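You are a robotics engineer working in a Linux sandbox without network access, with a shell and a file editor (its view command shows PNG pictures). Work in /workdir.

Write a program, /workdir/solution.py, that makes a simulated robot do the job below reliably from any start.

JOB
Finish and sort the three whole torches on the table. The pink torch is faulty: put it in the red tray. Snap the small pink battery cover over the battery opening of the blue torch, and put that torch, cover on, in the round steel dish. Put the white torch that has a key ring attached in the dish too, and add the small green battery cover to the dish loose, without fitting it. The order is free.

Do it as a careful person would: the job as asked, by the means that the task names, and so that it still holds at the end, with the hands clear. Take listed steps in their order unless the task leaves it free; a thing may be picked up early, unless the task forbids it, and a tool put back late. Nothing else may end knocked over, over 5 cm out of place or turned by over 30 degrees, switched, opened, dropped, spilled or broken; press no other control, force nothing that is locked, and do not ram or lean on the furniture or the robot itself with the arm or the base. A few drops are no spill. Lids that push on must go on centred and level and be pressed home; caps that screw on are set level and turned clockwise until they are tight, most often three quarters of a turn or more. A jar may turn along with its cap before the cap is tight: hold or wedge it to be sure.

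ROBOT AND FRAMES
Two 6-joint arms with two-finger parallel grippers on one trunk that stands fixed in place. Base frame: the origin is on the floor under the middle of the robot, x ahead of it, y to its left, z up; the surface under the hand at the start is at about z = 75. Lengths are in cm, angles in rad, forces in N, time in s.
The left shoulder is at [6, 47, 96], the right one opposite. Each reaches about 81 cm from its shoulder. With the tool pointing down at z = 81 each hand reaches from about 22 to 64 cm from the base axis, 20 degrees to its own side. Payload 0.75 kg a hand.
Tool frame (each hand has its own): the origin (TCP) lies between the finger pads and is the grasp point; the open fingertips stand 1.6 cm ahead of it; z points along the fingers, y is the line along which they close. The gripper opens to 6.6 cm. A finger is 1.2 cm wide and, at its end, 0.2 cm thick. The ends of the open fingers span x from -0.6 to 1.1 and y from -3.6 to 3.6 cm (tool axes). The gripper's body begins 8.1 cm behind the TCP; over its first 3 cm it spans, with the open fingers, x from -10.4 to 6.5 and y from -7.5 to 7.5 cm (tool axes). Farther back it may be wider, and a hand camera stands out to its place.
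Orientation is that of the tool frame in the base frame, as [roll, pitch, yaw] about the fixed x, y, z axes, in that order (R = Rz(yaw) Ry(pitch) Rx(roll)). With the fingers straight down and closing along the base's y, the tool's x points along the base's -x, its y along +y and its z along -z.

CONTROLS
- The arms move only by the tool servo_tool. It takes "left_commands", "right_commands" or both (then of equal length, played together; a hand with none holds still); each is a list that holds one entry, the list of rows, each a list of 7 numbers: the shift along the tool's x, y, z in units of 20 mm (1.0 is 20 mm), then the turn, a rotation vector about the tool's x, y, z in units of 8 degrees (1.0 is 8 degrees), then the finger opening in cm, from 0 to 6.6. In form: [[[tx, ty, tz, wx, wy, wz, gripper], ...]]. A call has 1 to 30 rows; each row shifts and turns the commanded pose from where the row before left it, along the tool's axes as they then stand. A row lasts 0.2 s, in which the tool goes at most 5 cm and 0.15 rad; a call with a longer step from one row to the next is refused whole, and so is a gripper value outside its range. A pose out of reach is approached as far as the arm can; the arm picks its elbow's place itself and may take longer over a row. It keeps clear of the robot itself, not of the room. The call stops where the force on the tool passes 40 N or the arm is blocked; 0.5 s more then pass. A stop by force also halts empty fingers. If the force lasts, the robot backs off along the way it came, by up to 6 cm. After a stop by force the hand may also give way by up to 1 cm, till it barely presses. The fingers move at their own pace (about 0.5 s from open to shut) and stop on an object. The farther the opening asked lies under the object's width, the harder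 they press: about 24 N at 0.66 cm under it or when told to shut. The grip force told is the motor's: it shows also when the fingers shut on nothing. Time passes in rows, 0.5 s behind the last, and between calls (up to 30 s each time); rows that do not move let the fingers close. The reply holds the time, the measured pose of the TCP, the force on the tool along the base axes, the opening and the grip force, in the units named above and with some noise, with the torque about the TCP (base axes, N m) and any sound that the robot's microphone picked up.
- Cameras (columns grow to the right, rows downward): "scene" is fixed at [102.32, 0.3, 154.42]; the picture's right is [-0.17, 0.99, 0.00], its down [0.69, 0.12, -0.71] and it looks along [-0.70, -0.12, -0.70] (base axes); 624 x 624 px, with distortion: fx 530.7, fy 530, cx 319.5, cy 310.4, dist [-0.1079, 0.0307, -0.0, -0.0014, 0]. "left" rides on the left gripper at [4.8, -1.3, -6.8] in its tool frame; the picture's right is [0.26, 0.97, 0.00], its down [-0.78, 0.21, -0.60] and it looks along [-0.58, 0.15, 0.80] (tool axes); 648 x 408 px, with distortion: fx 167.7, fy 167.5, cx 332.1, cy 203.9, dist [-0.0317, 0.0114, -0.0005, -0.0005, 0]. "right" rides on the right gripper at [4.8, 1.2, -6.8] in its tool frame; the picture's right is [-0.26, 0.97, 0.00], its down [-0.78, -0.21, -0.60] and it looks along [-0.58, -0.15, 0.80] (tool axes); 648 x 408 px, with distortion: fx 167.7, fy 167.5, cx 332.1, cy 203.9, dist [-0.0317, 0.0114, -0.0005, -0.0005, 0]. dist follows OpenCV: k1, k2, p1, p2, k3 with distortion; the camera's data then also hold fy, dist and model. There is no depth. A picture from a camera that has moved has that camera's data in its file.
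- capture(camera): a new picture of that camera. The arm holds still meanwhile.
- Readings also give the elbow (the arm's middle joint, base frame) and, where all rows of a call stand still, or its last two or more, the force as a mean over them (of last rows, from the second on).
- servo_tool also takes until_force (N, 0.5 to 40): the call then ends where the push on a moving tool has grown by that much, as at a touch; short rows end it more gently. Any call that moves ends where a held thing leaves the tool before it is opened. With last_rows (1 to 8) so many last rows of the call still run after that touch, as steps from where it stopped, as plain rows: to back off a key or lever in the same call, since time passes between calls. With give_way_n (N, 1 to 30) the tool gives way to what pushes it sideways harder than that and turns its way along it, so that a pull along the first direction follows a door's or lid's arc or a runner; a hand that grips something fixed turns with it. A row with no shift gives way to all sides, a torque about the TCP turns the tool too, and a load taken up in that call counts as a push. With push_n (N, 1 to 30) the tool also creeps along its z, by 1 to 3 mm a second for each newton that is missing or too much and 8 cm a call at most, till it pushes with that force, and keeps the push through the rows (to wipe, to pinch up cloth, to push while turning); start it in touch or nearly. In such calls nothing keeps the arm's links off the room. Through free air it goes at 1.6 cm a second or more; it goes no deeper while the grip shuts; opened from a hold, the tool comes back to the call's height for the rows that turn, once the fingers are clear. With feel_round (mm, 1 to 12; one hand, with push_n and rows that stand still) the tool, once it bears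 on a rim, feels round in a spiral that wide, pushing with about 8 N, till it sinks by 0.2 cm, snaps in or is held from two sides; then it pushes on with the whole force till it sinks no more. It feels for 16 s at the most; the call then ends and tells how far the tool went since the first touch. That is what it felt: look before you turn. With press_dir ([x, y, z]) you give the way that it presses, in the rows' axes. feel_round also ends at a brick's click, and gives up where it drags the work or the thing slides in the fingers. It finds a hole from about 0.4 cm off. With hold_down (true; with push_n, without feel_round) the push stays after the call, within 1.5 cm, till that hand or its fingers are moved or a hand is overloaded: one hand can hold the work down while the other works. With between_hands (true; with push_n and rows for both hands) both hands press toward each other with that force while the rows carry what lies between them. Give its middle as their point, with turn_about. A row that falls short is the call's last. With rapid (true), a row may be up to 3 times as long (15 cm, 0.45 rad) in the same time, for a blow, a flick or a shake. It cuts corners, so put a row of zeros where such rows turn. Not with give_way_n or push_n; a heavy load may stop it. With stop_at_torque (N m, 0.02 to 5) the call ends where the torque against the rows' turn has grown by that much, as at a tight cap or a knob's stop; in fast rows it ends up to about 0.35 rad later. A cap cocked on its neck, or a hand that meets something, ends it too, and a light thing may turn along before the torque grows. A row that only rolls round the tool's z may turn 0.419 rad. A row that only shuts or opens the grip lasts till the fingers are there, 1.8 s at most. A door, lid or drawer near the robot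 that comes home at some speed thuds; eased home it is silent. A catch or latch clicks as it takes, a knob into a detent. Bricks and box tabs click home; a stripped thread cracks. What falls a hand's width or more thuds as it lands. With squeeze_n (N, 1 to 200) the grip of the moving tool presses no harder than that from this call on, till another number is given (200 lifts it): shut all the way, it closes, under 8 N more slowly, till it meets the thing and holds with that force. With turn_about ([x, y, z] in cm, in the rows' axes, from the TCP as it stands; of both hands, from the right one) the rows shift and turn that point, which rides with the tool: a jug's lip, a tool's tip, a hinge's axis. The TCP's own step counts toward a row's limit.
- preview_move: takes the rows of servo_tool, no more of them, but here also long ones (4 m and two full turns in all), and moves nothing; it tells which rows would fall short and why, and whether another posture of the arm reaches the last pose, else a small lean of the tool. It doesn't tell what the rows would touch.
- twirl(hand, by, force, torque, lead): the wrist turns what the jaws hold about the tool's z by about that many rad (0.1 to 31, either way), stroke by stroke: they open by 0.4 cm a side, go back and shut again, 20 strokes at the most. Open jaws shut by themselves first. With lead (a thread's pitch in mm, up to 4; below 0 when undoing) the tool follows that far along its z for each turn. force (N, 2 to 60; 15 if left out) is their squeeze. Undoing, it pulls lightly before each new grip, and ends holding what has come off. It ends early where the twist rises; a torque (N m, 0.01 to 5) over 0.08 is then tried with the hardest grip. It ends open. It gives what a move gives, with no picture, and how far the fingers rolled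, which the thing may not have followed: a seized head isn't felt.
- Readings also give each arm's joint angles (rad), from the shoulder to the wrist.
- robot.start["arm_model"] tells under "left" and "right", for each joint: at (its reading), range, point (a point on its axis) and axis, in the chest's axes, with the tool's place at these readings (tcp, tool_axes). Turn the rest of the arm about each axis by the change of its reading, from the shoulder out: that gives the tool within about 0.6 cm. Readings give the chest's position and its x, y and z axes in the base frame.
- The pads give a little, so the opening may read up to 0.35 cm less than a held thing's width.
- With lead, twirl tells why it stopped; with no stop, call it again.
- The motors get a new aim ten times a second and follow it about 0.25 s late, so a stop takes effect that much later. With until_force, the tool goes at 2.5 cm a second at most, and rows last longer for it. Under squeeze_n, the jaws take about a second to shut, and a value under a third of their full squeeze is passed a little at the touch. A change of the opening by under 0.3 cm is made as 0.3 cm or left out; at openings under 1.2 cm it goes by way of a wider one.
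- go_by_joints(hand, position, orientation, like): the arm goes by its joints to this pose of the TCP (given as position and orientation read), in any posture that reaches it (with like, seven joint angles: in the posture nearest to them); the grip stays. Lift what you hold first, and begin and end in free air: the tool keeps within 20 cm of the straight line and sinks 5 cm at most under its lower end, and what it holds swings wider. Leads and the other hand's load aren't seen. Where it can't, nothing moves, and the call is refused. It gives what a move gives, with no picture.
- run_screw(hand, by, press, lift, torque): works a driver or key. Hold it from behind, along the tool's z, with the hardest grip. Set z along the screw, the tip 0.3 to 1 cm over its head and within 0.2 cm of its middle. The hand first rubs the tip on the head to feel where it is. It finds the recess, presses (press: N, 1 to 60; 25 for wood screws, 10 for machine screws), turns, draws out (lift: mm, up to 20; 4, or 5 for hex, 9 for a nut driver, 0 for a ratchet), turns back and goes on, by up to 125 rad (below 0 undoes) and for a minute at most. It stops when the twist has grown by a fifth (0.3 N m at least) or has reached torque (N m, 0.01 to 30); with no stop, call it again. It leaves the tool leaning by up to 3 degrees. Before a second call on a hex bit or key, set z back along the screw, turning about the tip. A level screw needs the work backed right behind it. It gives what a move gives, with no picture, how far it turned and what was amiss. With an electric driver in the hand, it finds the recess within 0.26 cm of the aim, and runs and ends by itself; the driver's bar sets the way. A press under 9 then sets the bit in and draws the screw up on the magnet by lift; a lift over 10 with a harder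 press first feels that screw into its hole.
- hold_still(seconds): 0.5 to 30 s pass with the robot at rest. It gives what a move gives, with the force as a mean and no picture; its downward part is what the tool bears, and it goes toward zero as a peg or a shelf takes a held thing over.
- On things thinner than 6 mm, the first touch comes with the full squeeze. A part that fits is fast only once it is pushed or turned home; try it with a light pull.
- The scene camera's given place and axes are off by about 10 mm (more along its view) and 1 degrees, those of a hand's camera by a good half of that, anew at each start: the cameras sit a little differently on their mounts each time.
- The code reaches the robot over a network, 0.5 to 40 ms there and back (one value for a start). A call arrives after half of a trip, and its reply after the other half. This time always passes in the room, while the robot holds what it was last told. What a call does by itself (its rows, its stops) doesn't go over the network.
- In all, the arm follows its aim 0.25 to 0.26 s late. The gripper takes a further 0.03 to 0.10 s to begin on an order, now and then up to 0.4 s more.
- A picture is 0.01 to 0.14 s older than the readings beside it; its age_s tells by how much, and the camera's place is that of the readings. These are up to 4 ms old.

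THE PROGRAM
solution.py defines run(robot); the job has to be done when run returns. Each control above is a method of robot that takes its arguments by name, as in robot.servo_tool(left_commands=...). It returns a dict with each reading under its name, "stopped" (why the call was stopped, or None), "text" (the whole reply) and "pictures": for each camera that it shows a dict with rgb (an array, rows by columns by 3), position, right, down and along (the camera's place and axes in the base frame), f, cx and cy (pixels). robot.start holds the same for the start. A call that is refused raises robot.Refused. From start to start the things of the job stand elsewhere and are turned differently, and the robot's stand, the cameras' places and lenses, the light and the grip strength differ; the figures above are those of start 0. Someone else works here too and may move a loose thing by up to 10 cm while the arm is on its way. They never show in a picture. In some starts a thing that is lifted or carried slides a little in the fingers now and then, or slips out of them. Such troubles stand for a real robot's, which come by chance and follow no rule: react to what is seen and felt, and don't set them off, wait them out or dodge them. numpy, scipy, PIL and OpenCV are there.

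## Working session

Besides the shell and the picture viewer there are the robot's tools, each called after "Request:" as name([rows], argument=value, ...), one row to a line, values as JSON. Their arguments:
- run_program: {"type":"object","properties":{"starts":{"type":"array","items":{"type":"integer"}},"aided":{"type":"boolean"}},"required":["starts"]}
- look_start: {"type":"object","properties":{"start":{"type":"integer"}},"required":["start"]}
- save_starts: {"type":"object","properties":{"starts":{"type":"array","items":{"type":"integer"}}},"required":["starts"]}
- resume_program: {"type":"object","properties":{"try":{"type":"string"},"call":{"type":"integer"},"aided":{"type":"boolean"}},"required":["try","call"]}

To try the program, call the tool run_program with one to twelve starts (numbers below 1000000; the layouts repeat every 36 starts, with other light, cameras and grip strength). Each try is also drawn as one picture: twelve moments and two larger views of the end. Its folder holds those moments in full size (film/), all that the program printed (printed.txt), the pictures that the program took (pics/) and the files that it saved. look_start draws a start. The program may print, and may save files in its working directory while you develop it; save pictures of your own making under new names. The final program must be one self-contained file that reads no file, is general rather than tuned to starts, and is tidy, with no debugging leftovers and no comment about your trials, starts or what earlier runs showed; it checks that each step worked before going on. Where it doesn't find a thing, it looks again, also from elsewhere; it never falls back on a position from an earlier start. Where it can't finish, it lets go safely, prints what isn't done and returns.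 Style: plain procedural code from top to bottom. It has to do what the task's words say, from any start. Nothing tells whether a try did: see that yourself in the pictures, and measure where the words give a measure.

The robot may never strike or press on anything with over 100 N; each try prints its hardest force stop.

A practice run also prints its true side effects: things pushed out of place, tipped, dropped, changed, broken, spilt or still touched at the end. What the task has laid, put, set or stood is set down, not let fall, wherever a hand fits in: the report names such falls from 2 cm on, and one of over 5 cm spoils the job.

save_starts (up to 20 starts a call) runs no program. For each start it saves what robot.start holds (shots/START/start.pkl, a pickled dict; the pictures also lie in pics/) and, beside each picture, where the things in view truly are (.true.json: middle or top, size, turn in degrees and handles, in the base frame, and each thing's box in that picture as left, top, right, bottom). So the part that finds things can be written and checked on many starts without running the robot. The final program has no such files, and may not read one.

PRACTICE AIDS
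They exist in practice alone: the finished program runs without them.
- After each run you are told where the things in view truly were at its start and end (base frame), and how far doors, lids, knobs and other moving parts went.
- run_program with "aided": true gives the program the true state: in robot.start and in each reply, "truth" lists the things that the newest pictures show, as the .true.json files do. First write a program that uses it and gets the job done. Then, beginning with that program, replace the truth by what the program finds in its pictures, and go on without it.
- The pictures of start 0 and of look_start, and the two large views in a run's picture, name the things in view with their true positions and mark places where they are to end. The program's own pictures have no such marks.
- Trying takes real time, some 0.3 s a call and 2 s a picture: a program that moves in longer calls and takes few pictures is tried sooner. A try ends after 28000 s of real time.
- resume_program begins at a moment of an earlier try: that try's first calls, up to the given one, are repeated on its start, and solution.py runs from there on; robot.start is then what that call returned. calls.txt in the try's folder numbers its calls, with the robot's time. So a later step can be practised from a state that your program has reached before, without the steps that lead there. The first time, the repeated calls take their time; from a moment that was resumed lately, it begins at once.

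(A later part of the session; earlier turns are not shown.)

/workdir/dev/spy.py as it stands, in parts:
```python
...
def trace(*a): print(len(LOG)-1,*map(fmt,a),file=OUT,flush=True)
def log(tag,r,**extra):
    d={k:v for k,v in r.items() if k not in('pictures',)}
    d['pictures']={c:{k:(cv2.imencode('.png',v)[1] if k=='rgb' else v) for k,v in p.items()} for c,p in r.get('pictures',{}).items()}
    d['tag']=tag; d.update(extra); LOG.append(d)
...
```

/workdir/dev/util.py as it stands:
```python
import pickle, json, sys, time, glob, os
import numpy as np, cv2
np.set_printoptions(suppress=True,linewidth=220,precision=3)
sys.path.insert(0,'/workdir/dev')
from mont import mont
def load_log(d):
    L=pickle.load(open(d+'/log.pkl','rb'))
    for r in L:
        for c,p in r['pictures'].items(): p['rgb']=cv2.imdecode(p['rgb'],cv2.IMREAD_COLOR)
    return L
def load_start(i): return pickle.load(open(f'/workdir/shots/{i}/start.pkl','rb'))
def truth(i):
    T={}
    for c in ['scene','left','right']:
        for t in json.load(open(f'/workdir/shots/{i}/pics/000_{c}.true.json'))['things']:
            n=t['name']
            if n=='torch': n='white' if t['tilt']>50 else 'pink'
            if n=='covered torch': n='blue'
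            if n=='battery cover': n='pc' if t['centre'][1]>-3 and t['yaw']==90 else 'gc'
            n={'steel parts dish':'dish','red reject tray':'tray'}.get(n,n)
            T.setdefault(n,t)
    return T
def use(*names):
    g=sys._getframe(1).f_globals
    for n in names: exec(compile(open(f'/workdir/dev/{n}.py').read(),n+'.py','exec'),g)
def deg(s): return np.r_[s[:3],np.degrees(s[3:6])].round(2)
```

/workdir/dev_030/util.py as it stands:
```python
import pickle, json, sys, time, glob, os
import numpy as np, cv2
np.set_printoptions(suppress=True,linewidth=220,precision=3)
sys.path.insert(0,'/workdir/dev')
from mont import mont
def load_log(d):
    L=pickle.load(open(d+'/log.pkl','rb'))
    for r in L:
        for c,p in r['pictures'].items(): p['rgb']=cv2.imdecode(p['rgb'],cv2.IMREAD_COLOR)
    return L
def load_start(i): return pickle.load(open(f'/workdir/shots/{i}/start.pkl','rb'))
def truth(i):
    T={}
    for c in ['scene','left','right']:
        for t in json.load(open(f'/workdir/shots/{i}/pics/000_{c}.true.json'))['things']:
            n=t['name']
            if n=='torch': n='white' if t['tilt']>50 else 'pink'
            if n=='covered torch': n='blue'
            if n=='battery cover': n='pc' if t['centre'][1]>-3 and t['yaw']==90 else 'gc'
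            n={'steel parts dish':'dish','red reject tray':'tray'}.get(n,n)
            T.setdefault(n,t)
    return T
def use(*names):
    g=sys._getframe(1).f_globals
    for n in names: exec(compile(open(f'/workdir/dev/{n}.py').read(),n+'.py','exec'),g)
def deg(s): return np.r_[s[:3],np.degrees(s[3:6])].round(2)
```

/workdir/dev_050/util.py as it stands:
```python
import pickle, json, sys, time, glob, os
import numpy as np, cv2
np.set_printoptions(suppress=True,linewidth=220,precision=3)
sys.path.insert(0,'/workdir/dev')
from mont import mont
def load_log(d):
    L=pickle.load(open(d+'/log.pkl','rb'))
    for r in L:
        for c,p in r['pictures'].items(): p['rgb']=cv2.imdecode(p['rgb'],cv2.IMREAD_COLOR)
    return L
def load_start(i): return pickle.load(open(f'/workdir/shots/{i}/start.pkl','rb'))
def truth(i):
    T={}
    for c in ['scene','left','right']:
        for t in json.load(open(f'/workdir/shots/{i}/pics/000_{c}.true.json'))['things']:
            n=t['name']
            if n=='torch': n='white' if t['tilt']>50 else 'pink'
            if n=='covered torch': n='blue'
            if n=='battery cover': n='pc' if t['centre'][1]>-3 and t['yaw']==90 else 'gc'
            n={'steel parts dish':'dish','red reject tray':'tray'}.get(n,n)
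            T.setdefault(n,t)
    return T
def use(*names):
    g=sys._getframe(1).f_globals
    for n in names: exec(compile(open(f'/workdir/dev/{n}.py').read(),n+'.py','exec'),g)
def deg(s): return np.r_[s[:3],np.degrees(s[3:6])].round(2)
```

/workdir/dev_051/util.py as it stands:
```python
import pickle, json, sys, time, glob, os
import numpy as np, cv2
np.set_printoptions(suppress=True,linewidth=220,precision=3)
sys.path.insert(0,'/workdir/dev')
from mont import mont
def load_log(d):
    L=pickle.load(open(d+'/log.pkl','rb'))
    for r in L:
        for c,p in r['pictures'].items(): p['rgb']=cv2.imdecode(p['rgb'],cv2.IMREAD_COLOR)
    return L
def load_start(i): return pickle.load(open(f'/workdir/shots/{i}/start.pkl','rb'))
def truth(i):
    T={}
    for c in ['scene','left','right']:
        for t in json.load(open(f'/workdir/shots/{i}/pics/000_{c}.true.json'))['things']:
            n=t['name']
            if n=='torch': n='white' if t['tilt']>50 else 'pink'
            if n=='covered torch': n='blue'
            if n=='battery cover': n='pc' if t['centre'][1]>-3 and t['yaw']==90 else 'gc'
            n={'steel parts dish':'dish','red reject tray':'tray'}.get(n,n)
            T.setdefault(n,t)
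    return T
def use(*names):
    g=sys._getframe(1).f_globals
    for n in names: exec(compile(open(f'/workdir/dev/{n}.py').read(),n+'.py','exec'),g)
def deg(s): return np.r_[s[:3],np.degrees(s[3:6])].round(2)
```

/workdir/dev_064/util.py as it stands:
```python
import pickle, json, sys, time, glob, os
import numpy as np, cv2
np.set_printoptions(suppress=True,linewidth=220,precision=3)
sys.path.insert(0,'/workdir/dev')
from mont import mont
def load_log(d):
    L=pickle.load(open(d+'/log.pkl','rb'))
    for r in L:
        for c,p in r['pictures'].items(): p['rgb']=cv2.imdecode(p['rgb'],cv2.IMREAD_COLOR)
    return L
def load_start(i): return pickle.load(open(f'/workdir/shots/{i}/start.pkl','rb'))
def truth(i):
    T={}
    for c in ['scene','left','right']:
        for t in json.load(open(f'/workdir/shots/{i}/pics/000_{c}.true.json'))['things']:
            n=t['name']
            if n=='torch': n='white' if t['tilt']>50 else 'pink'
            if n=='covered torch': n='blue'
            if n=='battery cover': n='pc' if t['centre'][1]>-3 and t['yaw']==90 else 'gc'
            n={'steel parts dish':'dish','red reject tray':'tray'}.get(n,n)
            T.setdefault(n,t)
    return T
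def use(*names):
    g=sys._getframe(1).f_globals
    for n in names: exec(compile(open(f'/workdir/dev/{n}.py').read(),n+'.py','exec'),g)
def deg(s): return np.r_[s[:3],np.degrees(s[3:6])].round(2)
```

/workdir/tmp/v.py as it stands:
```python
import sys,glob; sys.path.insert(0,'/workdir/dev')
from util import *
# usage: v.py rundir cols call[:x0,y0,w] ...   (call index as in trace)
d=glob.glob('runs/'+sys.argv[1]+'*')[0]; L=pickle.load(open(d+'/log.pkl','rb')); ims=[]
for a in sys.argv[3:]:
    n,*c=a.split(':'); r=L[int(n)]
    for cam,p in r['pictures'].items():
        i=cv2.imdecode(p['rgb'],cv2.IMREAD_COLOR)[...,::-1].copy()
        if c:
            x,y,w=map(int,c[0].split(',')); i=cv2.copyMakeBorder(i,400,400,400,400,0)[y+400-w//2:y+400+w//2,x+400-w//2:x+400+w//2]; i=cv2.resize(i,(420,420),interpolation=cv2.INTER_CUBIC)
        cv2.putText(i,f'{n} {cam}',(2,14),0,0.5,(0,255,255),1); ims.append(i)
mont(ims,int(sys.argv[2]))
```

View /workdir/runs/067_start64/film.png

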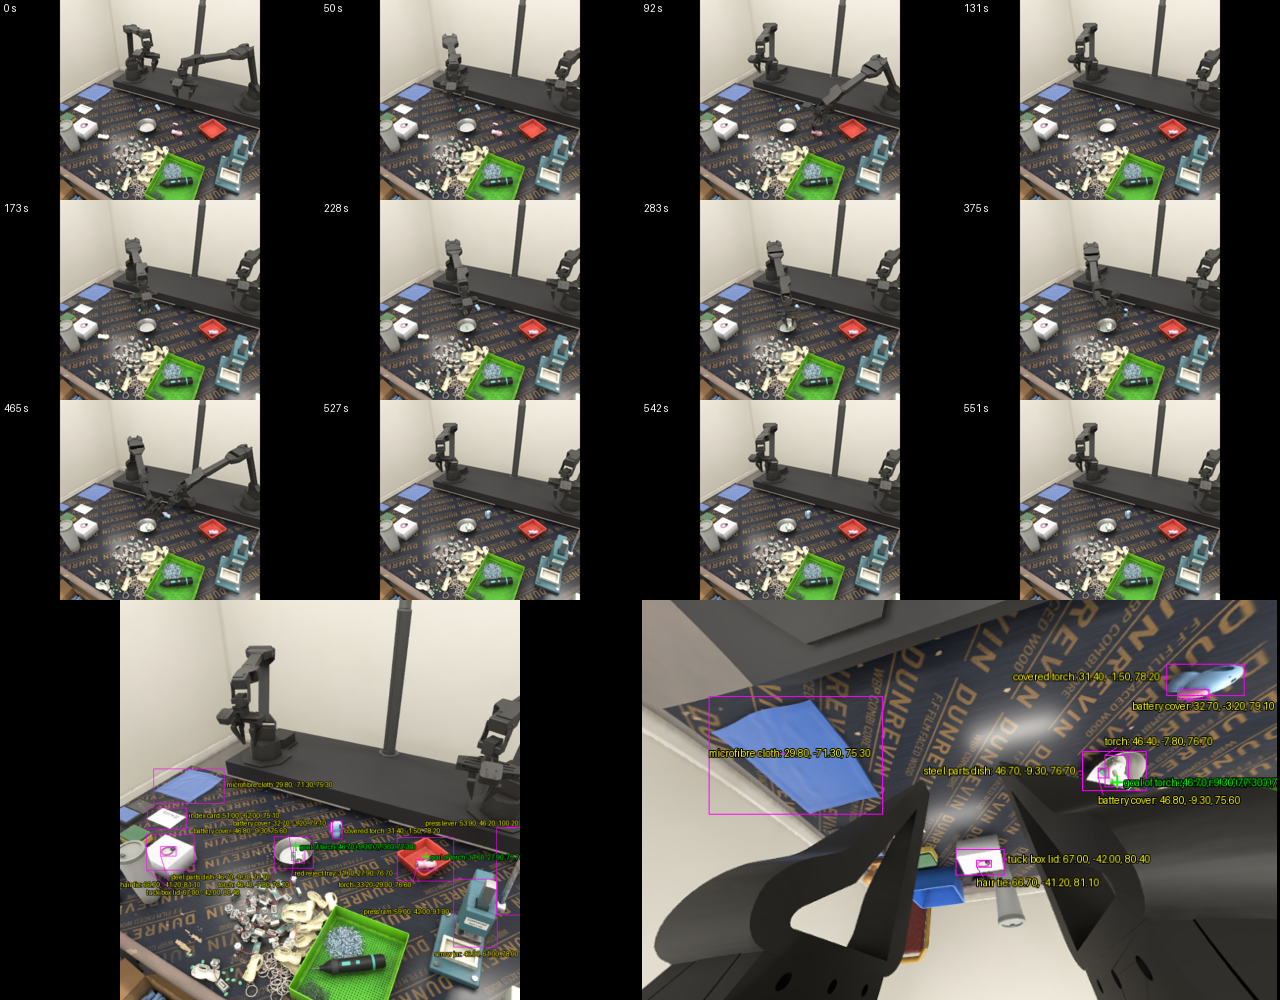

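```bash
cd /workdir; awk '$1>=198 && $1<=235' runs/067_start64/trace.txt | grep -v changed | cut -c1-170; python - <<'E'
import pickle
L=pickle.load(open('runs/067_start64/log.pkl','rb'))
for i in range(204,235):
    d=L[i]; a=d.get('args',{}); s='left' if 'left_commands' in a else 'right' if 'right_commands' in a else None
    print(i,d['tag'],a.get('camera',s),*( (d[s+'_position'],d[s+'_opening'],d[s+'_force']) if s else ()))
E
python tmp/v.py 067_start64 3 204:332,200,200 212:332,200,200 219:300,340,120 222:332,200,200 225:332,200,200 235:330,345,80
```

```text
198  shut 1.18 1.27 [-0.1   0.    0.02 -0.   -0.2  -0.  ]
200  load [164] 0.91 [ 0.17 -0.01 -0.07  0.   -0.6   0.2 ]
200 STATE ahead
203  load [95] 0.84 [ 0.19 -0.01 -0.11 -0.   -0.7   0.3 ]
204  cover 0.65 [-0.09 -0.03  1.18 -0.1   0.2   0.2 ] [-0.18  0.04  1.19 -0.1   0.1   0.3 ]
212  cover 0.67 [-0.03  0.03  0.63 -0.2   0.4   0.2 ] [-0.01  0.11  0.63 -0.2   0.4   0.2 ]
214 !! stopped in row 1 (left hand): the held thing left the tool; the commanded pose is now the measured one
214 lost pink cover 0.0
219   sight pink cover 0.83 <[ 21.59 -26.19  75.  ] [  0.  -0. -87.]>
219 set down blue torch <[32.   -2.   78.15] [60. 90.  0.]>
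222  load [164] 0.5 [ 0.05 -0.01  0.29  9.7   3.   -0.9 ]
225  load [108] 0.59 [ 0.   -0.02  0.27  8.3   1.1  -0.6 ]
235   sight blue torch 0.81 <[31.9  -1.72 78.15] [  0.  89. -49.]> 0.78 [31.9  -1.71] 0.58 [39.14 43.75]
235 SORTED blue torch False False
235 reach pink cover 100.0 100.0
204 capture right
205 servo_tool left [32.19, -3.27, 81.64] 1.18 [-2.6, 2.0, 2.0]
206 servo_tool left [32.22, -3.31, 81.64] 1.18 [3.5, -5.2, 3.1]
207 servo_tool left [32.22, -3.3, 81.58] 1.18 [2.9, -4.8, 4.0]
208 servo_tool left [32.19, -3.17, 81.38] 1.18 [3.1, -5.6, 3.3]
209 servo_tool left [32.31, -3.05, 81.29] 1.18 [1.2, -0.6, 3.8]
210 servo_tool left [32.3, -3.1, 81.28] 1.18 [1.0, 1.2, 5.1]
211 servo_tool left [32.13, -3.14, 81.04] 1.18 [-7.6, 7.8, 4.4]
212 capture right
213 servo_tool left [32.06, -3.11, 80.69] 1.18 [-7.3, 10.2, 5.2]
214 servo_tool left [32.23, -3.32, 80.9] 0.0 [6.6, -7.3, 1.1]
215 servo_tool left [32.2, -3.36, 80.93] 2.82 [4.0, -5.5, 1.0]
216 servo_tool left [31.94, -0.08, 88.29] 2.82 [8.0, -10.2, -2.4]
217 servo_tool left [27.9, 36.97, 100.8] 2.82 [-0.3, 0.2, 0.3]
218 servo_tool right [31.97, -19.62, 82.87] 2.18 [0.0, -0.2, 2.0]
219 capture scene
220 servo_tool right [31.75, -3.32, 83.95] 2.18 [-11.2, -9.2, 2.5]
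221 servo_tool right [31.69, -2.11, 84.07] 2.18 [-6.7, -4.4, -1.4]
222 capture right
223 servo_tool right [31.65, -1.98, 81.4] 2.18 [-2.4, -4.2, -2.6]
224 servo_tool right [31.57, -1.81, 81.47] 2.18 [-5.9, -7.0, -2.4]
225 capture right
226 servo_tool right [31.62, -1.95, 80.55] 2.18 [-1.0, -0.9, -0.6]
227 servo_tool right [31.66, -1.93, 80.55] 2.18 [-0.1, 0.1, -2.2]
228 servo_tool right [31.66, -1.94, 80.55] 2.18 [-1.2, -1.7, -0.2]
229 servo_tool right [31.7, -1.87, 80.57] 2.18 [-2.5, -3.0, 1.4]
230 servo_tool right [31.71, -1.86, 80.57] 2.18 [-2.2, -2.4, 0.3]
231 servo_tool right [31.71, -1.87, 80.56] 4.35 [-0.6, -2.1, -0.4]
232 servo_tool right [34.25, -5.1, 87.62] 4.35 [10.7, 9.0, -1.6]
233 servo_tool right [28.9, -30.12, 98.41] 4.35 [10.4, 6.3, 0.9]
234 servo_tool right [27.2, -38.05, 100.86] 4.35 [-6.3, -2.2, -0.4]
```

View /workdir/tmp/m.png

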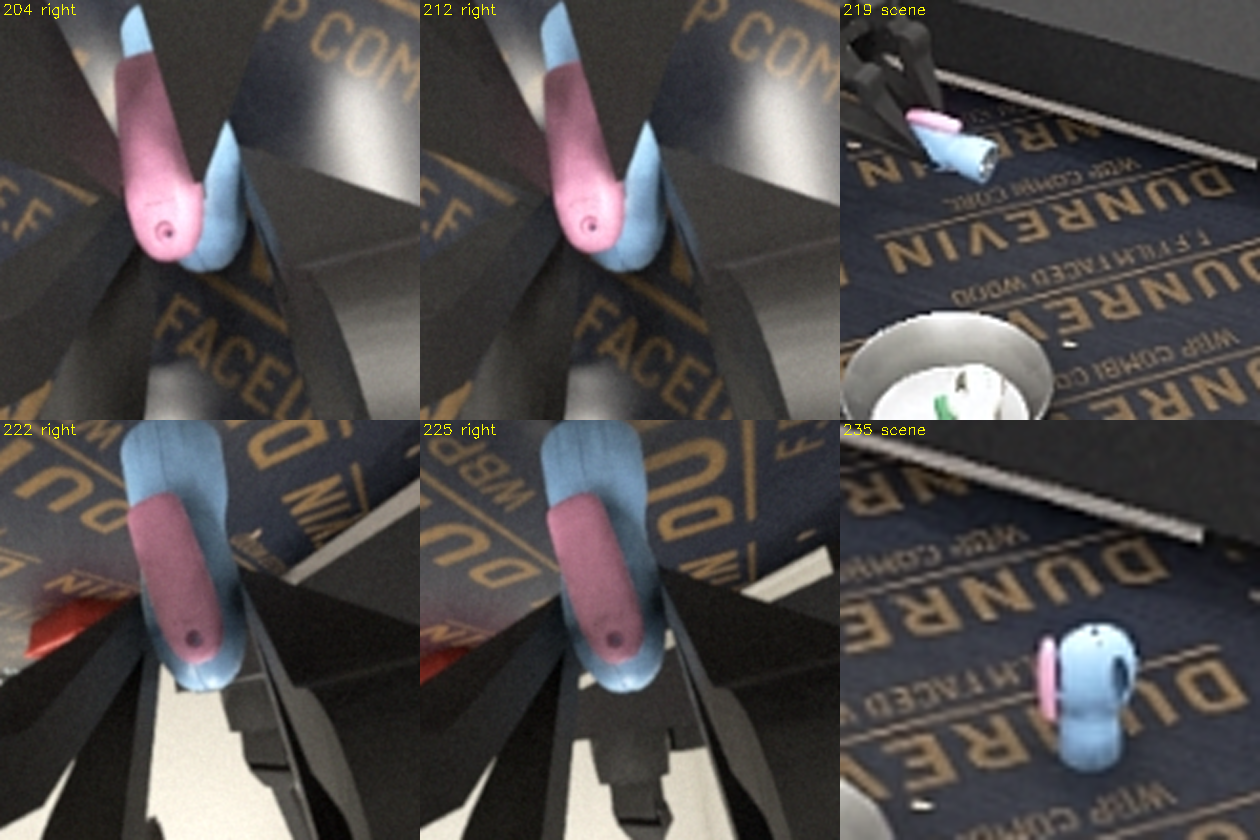

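```bash
cd /workdir; cat > tmp/s.sh <<'E'
#!/bin/bash
# very compact trace
for r in "$@"; do echo "== $r"; grep -h -E "^[0-9]+ (pick| shut|lost|draw |set down|put in|SORTED|!!|confirm [a-z]+ [a-z]+ 0(\.[0-5][0-9]?)? )|Trace|Error" runs/$r/trace.txt | sed 's/stopped in row [0-9]* //; s/; the commanded.*//; s/(the readings.*//' | awk '/pick/{if(q)print q; q=$1" "$3" "$4"-"$5" "$6$7$8$9;next} / shut/{q=q" shut "$3;next} /set down/{q=q" SET";next} /put in/{q=q" PUT";next} /SORTED/{print q" => "$5" "$6; q="";next} {$1=$1; q=q" ["$0"]"} END{print q}' | cut -c1-${W:-230}; done
E
chmod +x tmp/s.sh; tmp/s.sh 067_start65 067_start67 067_start69 067_start61 067_start71
```

```text
== 067_start65
30 left pink-torch (0,0,0,2.4) shut 2.43 PUT => True True
57 right green-cover (0,0,0,-0.2) => False False
67 right green-cover (180,-12,0,-0.2) shut 1.14 PUT => True True
94 right white-torch (0,0,8,2.4) shut 2.41 PUT => True True
120 left pink-cover (0,0,0,-0.2)
131 right blue-torch (0,40,0,-1.1) shut 2.17
155 left pink-cover (180,-24,0,-0.2) shut 1.16 [217 !! heard: snap] [218 !! heard: pop] [237 lost pink cover 0.0] SET => False False
262 right pink-cover (180,0,0,-0.2)
274 left pink-cover (0,40,0,-0.6) shut 0.36
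292 right pink-cover (180,0,0,-0.2)
304 left pink-cover (0,40,0,-0.6) shut 0.42
322 right pink-cover (0,0,0,-0.2)
331 right pink-cover (0,0,0,-0.2) shut 1.12 SET
355 right pink-cover (0,40,0,-0.6) shut 1.14 SET
383 right pink-cover (180,12,0,-0.2)
392 right blue-torch (0,40,0,-1.1) shut 2.15
418 left pink-cover (180,-24,0,-0.2) shut 1.16 [483 !! heard: snap] PUT => True True

== 067_start67
31 left pink-torch (180,30,8,2.35) shut 2.48 PUT => True True
57 right green-cover (180,-12,0,-0.2) => False False
66 right green-cover (180,0,0,-0.2) shut 2.44 => False False
86 right green-cover (0,0,0,-0.2) shut 1.18 PUT => True True
 [115 confirm white torch 0.43 [170] <[52.7 3.47 76.5 ] [ 0. 7. -122.]>] => False False
 [121 confirm white torch 0.4 [165] <[52.67 3.39 76.5 ] [ 0. 7. -125.]>] => False False
143 right white-torch (0,0,8,2.4) shut 2.44 PUT => True True
169 right pink-cover (0,0,0,-0.2)
191 right blue-torch (180,-15,0,2.2750000000000004) shut 2.44 SET
218 right blue-torch (0,24,0,-1.1) shut 2.18 SET
242 right blue-torch (0,40,0,-1.1) shut 2.18
269 left pink-cover (180,-24,0,-0.2) shut 1.15 [336 !! heard: snap] PUT PUT => True True

== 067_start69
30 left pink-torch (0,-15,-21,2.475) shut 2.44 PUT => True True
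57 right green-cover (0,0,0,-0.2) shut 1.19 PUT => True True
85 right white-torch (0,0,8,2.4) shut 2.44 PUT => True True
112 left pink-cover (0,0,0,-0.2)
121 left blue-torch (0,0,8,2.4) shut 2.42 SET
148 right blue-torch (0,24,0,-1.1) shut 2.16 SET
171 right blue-torch (0,40,0,-1.1) shut 2.15
193 left pink-cover (180,-24,0,-0.2) shut 1.19 [316 !! heard: snap] PUT => True True

== 067_start61
30 left pink-torch (180,30,8,2.35) shut 2.5 PUT => True True
58 right green-cover (0,0,0,-0.2) shut 1.21 PUT => True True
85 right white-torch (0,0,8,2.4) shut 2.46 PUT => True True
113 left pink-cover (0,0,0,-0.2)
127 right blue-torch (0,0,0,2.4) shut 2.46 SET
152 right blue-torch (0,24,0,-1.1) shut 3.0 SET
174 right blue-torch (0,40,0,-1.1) shut 2.15 SET
195 left blue-torch (0,40,0,-1.1) shut 2.15 SET
220 right blue-torch (0,40,0,-1.1) shut 2.18
242 left pink-cover (180,-24,0,-0.2) shut 1.17 [293 !! heard: snap] PUT => True True

== 067_start71
30 left pink-torch (180,0,8,2.2) shut 2.42 PUT => True True
58 right green-cover (180,0,0,-0.2) shut 2.22 => False False
78 right green-cover (180,12,0,-0.2) shut 1.15 PUT => True True
104 right white-torch (0,0,21,2.4) shut 2.48 PUT => True True
131 left pink-cover (0,0,0,-0.2)
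140 left blue-torch (0,0,0,2.4) shut 2.43 SET
178 right blue-torch (0,24,0,-1.1) shut 3.03 SET
205 right blue-torch (0,40,0,-1.1) shut 2.15
227 left pink-cover (180,-24,0,-0.2) shut 1.19 [287 !! heard: snap] PUT => True True
```

```bash
cd /workdir; awk '$1>=165 && $1<=240' runs/067_start65/trace.txt | grep -v changed | cut -c1-150; echo; awk '$1>=200 && $1<=320' runs/067_start69/trace.txt | grep -v changed | cut -c1-150
```

```text
165  shut 1.16 1.27 [-0.2   0.   -0.16 -0.   -0.8  -0.  ]
167  load [156] 0.89 [ 0.28 -0.02  0.01 -0.   -0.7   0.1 ]
167 STATE ahead
169  load [113] 0.91 [ 0.28 -0.   -0.04 -0.   -0.7   0.2 ]
170  cover 0.73 [ 0.09 -0.07  1.17  0.   -0.2   0.1 ] [-0.    0.09  1.17  0.   -0.2   1.3 ]
183  cover 0.82 [ 0.04 -0.06  0.52  0.1  -0.    0.2 ] [ 0.04 -0.1   0.52  0.1  -0.1   1.2 ]
189  cover 0.84 [ 0.07 -0.02  0.1  -0.1  -0.4   0.2 ] [ 0.08  0.02  0.1  -0.1  -0.4   1.  ]
193  cover 0.93 [0.08 0.02 0.   0.   0.   0.  ] [ 0.17  0.03  0.   -0.   -0.    1.2 ]
210  press 3.7 [ 0.07  0.13 -0.05] [ 31.62 -10.85  77.24]
211  press 4.6 [ 0.06  0.17 -0.24] [ 31.62 -10.85  77.24]
212  press 5.6 [ 0.05  0.19 -0.25] [ 31.62 -10.85  77.24]
213  press 8.7 [ 0.06  0.17 -0.32] [ 31.62 -10.85  77.24]
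214  press 8.4 [ 0.07  0.19 -0.33] [ 31.62 -10.85  77.24]
215  press 10.3 [ 0.07  0.19 -0.37] [ 31.62 -10.85  77.24]
216  press 12.2 [ 0.05  0.26 -0.39] [ 31.62 -10.85  77.24]
217 !! heard: snap
217  press 14.8 [-0.01  0.26 -0.44] [ 31.62 -10.85  77.24]
218 !! heard: pop
219  cover 0.41 [ 0.17  0.03  0.   -0.   -0.    1.2 ] [ 0.15 -0.17  0.   -0.   -0.    4.9 ]
237 lost pink cover 0.0

202  at [-0.06  0.09  0.05  0.4   0.   -0.  ] [-2.5  4.4  4.7]
203  shut 1.19 1.27 [-0.07  0.   -0.08 -0.   -0.4   0.  ]
205  load [136] 0.88 [ 0.14 -0.01 -0.   -0.   -0.4   0.1 ]
205 STATE ahead
208  load [89, 88] 0.88 [ 0.15 -0.   -0.05 -0.   -0.5   0.2 ]
209  cover 0.71 [ 0.04 -0.07  0.92 -0.4  -0.3  -0.  ] [-0.08 -0.    0.92 -0.4  -0.3   0.3 ]
222  cover 0.75 [ 0.04 -0.    0.41 -0.3   0.2   0.3 ] [ 0.02 -0.06  0.41 -0.3   0.1   0.7 ]
234  cover 0.92 [-0.04  0.01  0.24  0.2  -0.2  -0.1 ] [-0.04  0.    0.24  0.2  -0.2   0.1 ]
238  cover 1.0 [-0.04  0.    0.    0.    0.    0.  ] [-0.17 -0.03  0.   -0.   -0.    0.5 ]
258  load [95] 0.89 [-0.03  0.01  0.04 -0.   -0.4  -0.  ]
259  cover 0.65 [-0.07  0.01  1.24 -0.2   0.2  -0.6 ] [-0.07 -0.02  1.24 -0.2   0.2  -1.6 ]
271  cover 0.75 [-0.06 -0.01  0.68 -0.1   0.5  -0.1 ] [-0.06 -0.1   0.68 -0.1   0.5  -0.6 ]
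284  cover 0.74 [-0.08  0.14  0.28  0.1  -0.4  -0.  ] [-0.12  0.12  0.28  0.1  -0.4   0.5 ]
292  cover 0.86 [-0.01 -0.05  0.1  -0.2   0.2  -0.  ] [ 0.08 -0.02  0.09 -0.2   0.2  -1.6 ]
296  cover 1.0 [ 0.08 -0.02  0.    0.    0.    0.  ] [ 0.15  0.02  0.    0.   -0.   -0.1 ]
309  press 5.3 [-0.05  0.02  0.09] [32.29 -5.8  77.08]
310  press 7.1 [-0.04  0.05  0.04] [32.29 -5.8  77.08]
311  press 10.2 [-0.04  0.07  0.  ] [32.29 -5.8  77.08]
312  press 11.9 [-0.04  0.07 -0.02] [32.29 -5.8  77.08]
313  press 13.4 [-0.05  0.08 -0.02] [32.29 -5.8  77.08]
314  press 16.0 [-0.06  0.1  -0.05] [32.29 -5.8  77.08]
315  press 17.0 [-0.09  0.13 -0.09] [32.29 -5.8  77.08]
316 !! heard: snap
316  press 19.6 [-0.11  0.14 -0.13] [32.29 -5.8  77.08]
318  cover 0.74 [ 0.15  0.02  0.    0.   -0.   -0.1 ] [ 0.09 -0.01  0.    0.   -0.   -0.1 ]
320 put in blue torch <[ 44.68 -22.82  79.09] [175. -25.  46.]>
```

```bash
cd /workdir; grep -l "heard: snap" runs/0[3-6]*/trace.txt | wc -l; grep -B4 -A2 "pop" runs/0[3-6]*/trace.txt | cut -c1-150 | head -60; python - <<'E'
import pickle,numpy as np
L=pickle.load(open('runs/067_start65/log.pkl','rb'))
for i in range(208,222):
    d=L[i]; a=d.get('args',{}); s='left' if 'left_commands' in a else 'right' if 'right_commands' in a else None
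    print(i,d['tag'],a.get('camera',s),*( (d[s+'_position'],d[s+'_opening'],d[s+'_force'],np.round(np.array(a[s+'_commands'][0])[:3,:3]*2,2).tolist()) if s else ()))
E
python tmp/v.py 067_start65 3 189:332,200,200 193:332,200,200 219:332,200,200
```

```text
38
runs/067_start65/trace.txt-215  press 10.3 [ 0.07  0.19 -0.37] [ 31.62 -10.85  77.24]
runs/067_start65/trace.txt-216  press 12.2 [ 0.05  0.26 -0.39] [ 31.62 -10.85  77.24]
runs/067_start65/trace.txt-217 !! heard: snap
runs/067_start65/trace.txt-217  press 14.8 [-0.01  0.26 -0.44] [ 31.62 -10.85  77.24]
runs/067_start65/trace.txt:218 !! heard: pop
runs/067_start65/trace.txt-219  cover 0.41 [ 0.17  0.03  0.   -0.   -0.    1.2 ] [ 0.15 -0.17  0.   -0.   -0.    4.9 ]
runs/067_start65/trace.txt-237 lost pink cover 0.0
208 servo_tool left [32.02, -9.86, 80.04] 1.08 [-8.0, 13.5, 4.9] [[-0.08, 0.01, 0.1]]
209 servo_tool left [32.13, -9.8, 79.99] 1.08 [-10.6, 17.6, 3.3] [[-0.06, 0.01, 0.05]]
210 servo_tool left [32.06, -9.68, 79.72] 1.08 [-7.1, 11.7, 3.7] [[-0.17, 0.03, 0.13], [-0.17, 0.03, 0.13]]
211 servo_tool left [32.05, -9.64, 79.53] 1.08 [-9.4, 15.2, 4.6] [[-0.17, 0.03, 0.13], [-0.17, 0.03, 0.13]]
212 servo_tool left [32.04, -9.62, 79.52] 1.08 [-7.2, 13.1, 5.6] [[-0.17, 0.03, 0.14], [-0.17, 0.03, 0.14]]
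213 servo_tool left [32.05, -9.64, 79.45] 1.08 [-3.0, 5.3, 8.7] [[-0.17, 0.03, 0.14], [-0.17, 0.03, 0.14]]
214 servo_tool left [32.06, -9.62, 79.44] 1.08 [-6.1, 10.0, 8.4] [[-0.17, 0.03, 0.14], [-0.17, 0.03, 0.14]]
215 servo_tool left [32.06, -9.62, 79.4] 1.08 [-2.1, 4.2, 10.3] [[-0.17, 0.03, 0.14], [-0.17, 0.03, 0.14]]
216 servo_tool left [32.04, -9.55, 79.38] 1.08 [-3.0, 4.9, 12.2] [[-0.17, 0.03, 0.14], [-0.17, 0.03, 0.14]]
217 servo_tool left [31.98, -9.55, 79.33] 1.08 [-5.3, 8.0, 14.8] [[-0.17, 0.03, 0.14], [-0.17, 0.03, 0.14]]
218 servo_tool left [32.05, -9.56, 80.64] 1.08 [3.1, -4.6, -3.1] [[2.24, -0.3, -2.68], [2.36, -0.36, -2.57], [0.0, 0.0, 0.0]]
219 capture right
220 servo_tool left [32.04, -9.56, 80.65] 2.3 [8.9, -14.0, -2.2] [[0.0, 0.0, 0.0], [0.0, 0.0, 0.0], [0.0, 0.0, 0.0]]
221 servo_tool left [32.41, -9.49, 80.39] 2.3 [5.0, -7.9, -0.1] [[0.34, -0.16, -0.41], [0.0, 0.0, 0.0], [0.0, 0.0, 0.0]]
```

View /workdir/tmp/m.png

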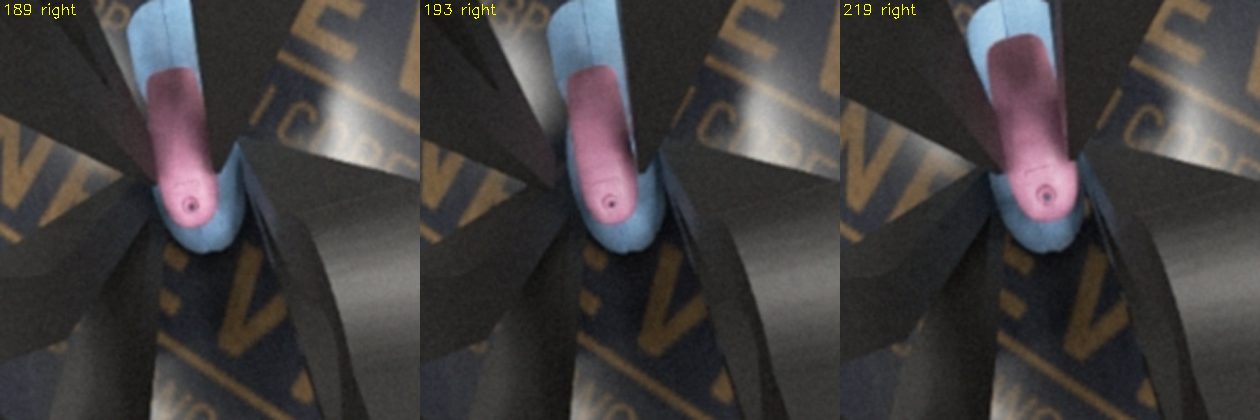

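```bash
cd /workdir; python - <<'E'
import pickle,numpy as np,glob,re
L=pickle.load(open('runs/067_start65/log.pkl','rb'))
for i in range(189,210):
    d=L[i]; a=d.get('args',{}); s='left' if 'left_commands' in a else 'right' if 'right_commands' in a else None
    print(i,d['tag'],a.get('camera',s),*( (d[s+'_position'],d[s+'_opening'],d[s+'_grasp_force'],d[s+'_force'],len(a[s+'_commands'][0]),a[s+'_commands'][0][-1][6],a.get('squeeze_n')) if s else ()))
for f in sorted(glob.glob('runs/06[57]*/trace.txt')):
    t=open(f).read(); m=re.findall(r'^(\d+)  press',t,re.M)
    if m:
        L=pickle.load(open(f.replace('trace.txt','log.pkl'),'rb')); print(f,[L[int(k)]['left_opening'] for k in m])
E
```

```text
189 capture right
190 servo_tool left [31.83, -9.66, 79.44] 1.16 7.1 [-5.4, 15.1, 5.6] 2 0.0 None
191 servo_tool left [31.75, -9.77, 79.44] 1.77 0.0 [-3.4, 6.6, 5.3] 3 1.7599999999999998 200
192 servo_tool left [31.63, -9.64, 79.49] 1.77 0.1 [9.7, -17.9, -5.1] 5 1.7599999999999998 None
193 capture right
194 servo_tool left [31.74, -9.59, 79.54] 1.08 27.0 [11.0, -18.7, -0.6] 3 0.7 200
195 servo_tool left [31.87, -9.76, 80.44] 1.08 27.8 [-5.7, 10.7, -2.4] 5 0.7 None
196 servo_tool left [32.06, -9.8, 80.43] 1.08 27.5 [-3.6, 5.4, -2.4] 5 0.7 None
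197 servo_tool left [31.94, -9.79, 80.36] 1.08 27.0 [-6.8, 10.7, -1.3] 5 0.7 None
198 servo_tool left [31.95, -9.8, 80.38] 1.08 26.9 [-9.0, 12.9, -0.5] 1 0.7 None
199 servo_tool left [32.13, -9.89, 80.59] 1.08 27.5 [-8.4, 16.8, 1.3] 1 0.7 None
200 servo_tool left [32.16, -10.06, 80.68] 1.08 27.3 [-0.3, 0.2, 2.4] 1 0.7 None
201 servo_tool left [32.11, -10.03, 80.45] 1.08 26.9 [6.8, -10.1, 1.6] 1 0.7 None
202 servo_tool left [31.99, -9.87, 80.16] 1.08 27.6 [6.4, -10.5, 0.9] 1 0.7 None
203 servo_tool left [31.97, -9.83, 80.07] 1.08 27.2 [6.2, -11.0, 1.5] 1 0.7 None
204 servo_tool left [31.88, -9.77, 80.01] 1.08 27.4 [-4.8, 8.7, -0.2] 1 0.7 None
205 servo_tool left [31.87, -9.76, 80.01] 1.08 27.3 [-9.7, 18.0, 2.3] 1 0.7 None
206 servo_tool left [31.92, -9.75, 80.03] 1.08 27.1 [-10.5, 18.2, 1.8] 1 0.7 None
207 servo_tool left [32.02, -9.85, 80.14] 1.08 27.1 [-12.1, 20.2, 3.5] 1 0.7 None
208 servo_tool left [32.02, -9.86, 80.04] 1.08 27.1 [-8.0, 13.5, 4.9] 1 0.7 None
209 servo_tool left [32.13, -9.8, 79.99] 1.08 27.2 [-10.6, 17.6, 3.3] 1 0.7 None
runs/065_start18/trace.txt [0.72, 0.69, 0.69, 0.69, 0.69, 0.69, 0.69, 0.69, 0.69, 0.69]
runs/067_start59/trace.txt [0.7, 0.7, 0.7, 0.67, 0.67, 0.67, 0.67, 0.67]
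runs/067_start61/trace.txt [0.74, 0.74, 0.74, 0.74, 0.74, 0.74, 0.74]
runs/067_start62/trace.txt [0.6, 0.6, 0.62, 0.6, 0.6, 0.6, 0.6, 0.6]
runs/067_start63/trace.txt [0.76, 0.76, 0.73, 0.73, 0.76, 0.73, 0.76]
runs/067_start65/trace.txt [1.08, 1.08, 1.08, 1.08, 1.08, 1.08, 1.08, 1.08, 0.7, 0.7, 0.68, 0.7, 0.7, 0.7, 0.7]
runs/067_start66/trace.txt [0.77, 0.74, 0.74, 0.74, 0.79, 0.79, 0.82]
runs/067_start67/trace.txt [0.63, 0.59, 0.59, 0.63, 0.63, 0.63, 0.63, 0.63, 0.63, 0.63]
runs/067_start69/trace.txt [0.76, 0.76, 0.76, 0.76, 0.76, 0.78, 0.79, 0.78]
runs/067_start70/trace.txt [0.69, 0.7, 0.69, 0.69, 0.69, 0.69, 0.69]
runs/067_start71/trace.txt [0.72, 0.7, 0.7, 0.72, 0.72, 0.72, 0.76]
```

```bash
cd /workdir; for s in 65 67 71; do awk '$1>=55 && $1<=76' runs/067_start$s/trace.txt | grep -v changed | cut -c1-130; echo; done; awk '$1>=108 && $1<=143' runs/067_start67/trace.txt | grep -v changed | cut -c1-170;  grep "^27 .*sight white" runs/067_start67/trace.txt
```

```text
55   sight tray 0.8 <[31.57 27.21 75.  ] [  0.  -1. 166.]>
55   sight pink torch 0.84 <[29.4  25.43 76.2 ] [-98.   0. 117.]>
55 SORTED pink torch True True
55 reach green cover 0.4 0.4
57 confirm green cover 0.71 [214] <[ 31.74 -17.08  75.  ] [  -0.   -0. -173.]>
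57 pick right green cover (0, 0, 0, -0.2) 1.27
60  near True [198] 0.06 <[ 31.47 -16.95  75.  ] [  -0.   -0. -180.]>
64   sight green cover 0.86 <[ 26.1  -12.07  75.  ] [ 0. -0.  5.]>
64 SORTED green cover False False
64 reach green cover 0.4 0.4
67 confirm green cover 0.9 [197] <[ 26.13 -12.05  75.  ] [0. 0. 5.]>
67 pick right green cover (180, -12, 0, -0.2) 1.27
70  near True [175] 0.88 <[ 26.14 -12.03  75.  ] [0. 0. 5.]>
73  near True [127] 0.84 <[ 26.15 -12.04  75.  ] [0. 0. 5.]>
73  hollow 0.0
75  at [-0.1  -0.02  0.16 -0.2   0.1  -0.3 ] [-3.7 -3.8  3.6]
76  shut 1.14 1.27 [ 0.13 -0.   -0.13  0.    0.1   0.  ]
76 put in green cover <[ 48.15 -26.61  77.51] [-180.    0. -150.]>

55   sight tray 0.79 <[31.95 15.37 75.  ] [ 2. -1.  7.]>
55   sight pink torch 0.84 <[30.64 13.66 76.2 ] [ 97.  -0. -30.]>
55   sight blue torch 0.56 <[59.71 11.6  76.2 ] [-97.  -0. -93.]> 0.56 [ 21.26 -10.86]
55 SORTED pink torch True True
55 reach green cover 0.3 0.3
57 confirm green cover 0.9 [168] <[ 26.5  -41.11  75.  ] [ 0.  0. 28.]>
57 pick right green cover (180, -12, 0, -0.2) 1.27
60  near True [150] 0.0 <[ 26.5  -41.11  75.  ] [ 0.  0. 28.]>
64   sight dish 0.77 <[ 42.77 -30.29  75.  ] [1. 0. 1.]>
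64   sight blue torch 0.57 <[59.7  11.66 76.2 ] [-97.  -0. -93.]> 0.56 [ 21.26 -10.86]
64   sight green cover 0.92 <[ 33.91 -34.21  75.  ] [  -0.   -0. -144.]> 0.57 [61.39 15.72]
64 SORTED green cover False False
64 reach green cover 0.2 0.2
66 confirm green cover 0.75 [209] <[ 33.83 -34.29  75.  ] [ 0.  0. 36.]>
66 pick right green cover (180, 0, 0, -0.2) 1.27
69  near True [177] 0.93 <[ 33.82 -34.26  75.  ] [ 0.  0. 36.]>
72  near True [86, 85] 0.86 <[ 33.83 -34.26  75.  ] [ 0.  0. 37.]>
72  hollow 0.0
75  at [-0.14 -0.02  0.01 -0.2   0.4   0.  ] [-1.1 -1.  13.8]
76  shut 2.44 1.27 [ 0.14  0.   -0.01 -0.    0.5  -0.  ]

56   sight tray 0.79 <[30.67 25.57 75.  ] [  1.  -1. 106.]>
56   sight pink torch
56 SORTED pink torch True True
56 reach green cover 0.2 0.2
58 confirm green cover 0.93 [180] <[ 30.4  -32.68  75.  ] [  0.   0. 134.]>
58 pick right green cover (180, 0, 0, -0.2) 1.27
61  near True [185] 1.0 <[ 30.4 -32.7  75. ] [  0.   0. 134.]>
64  near True [155] 0.9 <[ 30.39 -32.69  75.  ] [  0.   0. 134.]>
64  hollow 0.0
66  at [-0.16 -0.21  0.04 -0.5   0.2   0.4 ] [-4.3 -1.4 11.6]
67  shut 2.22 1.27 [ 0.04  0.   -0.04 -0.    0.2  -0.  ]
71   sight green cover 0.92 <[ 30.33 -32.7   75.  ] [ -0.   0. 134.]>
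71 SORTED green cover False False
71 reach green cover 0.3 0.3
74 confirm green cover 0.85 [177] <[ 30.36 -32.62  75.  ] [ -0.  -0. -47.]>
76 confirm green cover 0.93 [179] <[ 30.4  -32.68  75.  ] [  0.   0. 134.]>

108  down 0 [ 0.06  0.05  0.13  0.1  -0.2  -0.3 ] [-1.2  0.3 -2. ] 1.18
112   sight dish 0.84 <[ 42.95 -30.34  75.  ] [ 0. -1. -0.]>
112   sight blue torch 0.57 <[ 21.26 -10.86  76.5 ] [  0.   7. -25.]>
112   sight green cover 0.64 <[71.54 17.77 75.  ] [ -0.   0. -57.]> 0.56 [61.95 15.91]
112 SORTED green cover True True
112 reach white torch 100.0 1.8
115 confirm white torch 0.43 [170] <[52.7   3.47 76.5 ] [   0.    7. -122.]>
118   sight white torch 0.73 <[51.87  3.38 76.2 ] [97.  0. 39.]> 0.64 [55.39 38.  ]
118   sight blue torch 0.57 <[59.7  11.59 76.2 ] [-97.  -0. -93.]> 0.56 [ 21.26 -10.86]
118 SORTED white torch False False
118 reach white torch 100.0 1.8
121 confirm white torch 0.4 [165] <[52.67  3.39 76.5 ] [   0.    7. -125.]>
124   sight white torch 0.73 <[51.85  3.37 76.2 ] [97.  0. 39.]> 0.64 [55.39 38.  ]
124   sight blue torch 0.58 <[59.73 11.62 76.2 ] [-97.  -0. -93.]> 0.56 [ 21.26 -10.87]
124 SORTED white torch False False
125   sight white torch 0.73 <[51.86  3.38 76.2 ] [97.  0. 39.]> 0.64 [55.39 37.99]
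127   sight white torch
129   sight white torch
130   sight white torch
132   sight white torch
136   sight white torch 0.58 <[ 40.11 -31.2   76.5 ] [  0.   7. -51.]>
138   sight white torch 0.88 <[ 60.29 -33.05  76.21] [-97.  -0. -67.]>
140 reach white torch 0.3 0.3
143 confirm white torch 0.78 [184] <[ 60.23 -33.1   76.2 ] [-97.   0. -68.]>
143 pick right white torch (0, 0, 8, 2.4) 2.76
```

```bash
cd /workdir; cat > tmp/g2.py <<'E'
import glob,re,sys,numpy as np
for f in sorted(sum((glob.glob('runs/%s*/trace.txt'%a) for a in sys.argv[1:]),[])):
    ls=open(f).read().split('\n')
    for i,l in enumerate(ls):
        if ' pick ' in l: pk=l
        if ' near ' in l: yaw=float(re.findall(r'-?[\d.]+',l[l.index('<'):])[-1])
        if ' hollow ' in l: h=float(l.split()[-1])
        if re.match(r'\d+  at ',l): at=list(map(float,re.findall(r'-?[\d.]+',l)[1:]))
        if ' shut ' in l and 'cover' in pk and h>0.12:
            y=np.radians(yaw); lat=-at[0]*np.sin(y)+at[1]*np.cos(y)
            print(f[5:16],pk.split()[0],pk.split()[2],pk[pk.index('('):pk.index(')')+1],'lat %.2f z %.2f'%(lat,-at[2]),'F',at[6:],l.split()[2])
E
python tmp/g2.py 065 066 067
```

```text
065_start16 90 left (0, 0, 0, -0.2) lat 0.09 z -0.10 F [-0.9, 2.9, 1.1] 1.18
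065_start16 114 left (0, 40, 0, -0.8) lat -0.13 z -0.03 F [-9.4, 5.6, 1.9] 1.1
065_start16 142 right (0, 40, 0, -0.8) lat -0.06 z -0.09 F [-5.3, -9.5, 6.6] 0.35
065_start16 169 right (180, -12, 0, -0.2) lat 0.11 z -0.07 F [-2.6, -3.1, 1.7] 1.18
065_start16 199 left (0, 40, 0, -0.8) lat -0.02 z -0.07 F [4.7, -5.1, 1.5] 0.35
065_start16 246 left (0, 40, 0, -0.8) lat -0.03 z -0.07 F [3.0, -2.3, 2.0] 1.05
065_start16 277 left (0, 40, 0, -0.8) lat 0.08 z -0.03 F [-3.2, 4.7, 3.4] 1.05
065_start16 307 left (0, 40, 0, -0.8) lat -0.06 z -0.06 F [0.3, 1.3, 1.4] 0.38
065_start16 334 right (180, 0, 0, -0.2) lat 0.02 z -0.16 F [-7.5, -5.8, 1.3] 1.15
065_start16 361 left (0, 40, 0, -0.8) lat -0.01 z -0.03 F [0.5, 2.5, 1.6] 1.05
065_start18 65 right (180, 0, 0, -0.2) lat 0.11 z -0.21 F [1.7, 4.0, 0.5] 1.17
065_start18 124 right (180, 0, 0, -0.2) lat 0.13 z -0.18 F [1.4, 1.1, 0.9] 1.14
065_start18 149 left (0, 40, 0, -0.8) lat 0.07 z 0.03 F [-0.7, 0.8, 5.3] 1.08
066_start16 72 right (0, 40, 0, -0.2) lat 0.09 z -0.05 F [-6.7, -7.7, 2.5] 1.15
066_start16 139 left (0, 40, 0, -0.2) lat -0.29 z -0.06 F [3.3, -3.5, -0.3] 1.07
066_start16 219 left (0, 0, 0, -0.2) lat 0.09 z -0.14 F [-0.1, -1.9, 6.4] 1.15
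066_start16 243 left (180, -40, 0, 0.2) lat 0.26 z -0.05 F [1.3, -0.6, 2.9] 1.15
066_start16 278 left (180, -12, 0, -0.2) lat -0.08 z -0.10 F [-4.1, 5.8, 0.7] 1.15
066_start16 300 left (180, -40, 0, 0.2) lat 0.16 z -0.04 F [-4.3, 5.2, 2.2] 1.15
066_start18 69 right (180, 0, 0, -0.2) lat 0.10 z -0.15 F [-2.0, -1.7, 2.2] 1.14
066_start18 97 left (180, -40, 0, 0.2) lat -0.03 z -0.08 F [-3.3, 3.3, 3.2] 0.39
066_start18 127 left (180, -40, 0, 0.2) lat -0.07 z -0.05 F [-3.2, 1.6, 2.2] 1.2
066_start18 250 left (180, -40, 0, 0.2) lat -0.01 z -0.05 F [-9.8, 11.0, 3.3] 1.11
067_start65 274 left (0, 40, 0, -0.6) lat -0.05 z -0.02 F [3.9, -2.5, 0.0] 0.36
067_start65 304 left (0, 40, 0, -0.6) lat -0.11 z -0.04 F [-10.3, 13.6, 2.5] 0.42
067_start65 331 right (0, 0, 0, -0.2) lat -0.05 z -0.19 F [-4.6, -6.2, 0.5] 1.12
067_start65 355 right (0, 40, 0, -0.6) lat 0.23 z -0.09 F [-0.5, 0.5, -0.1] 1.14
```

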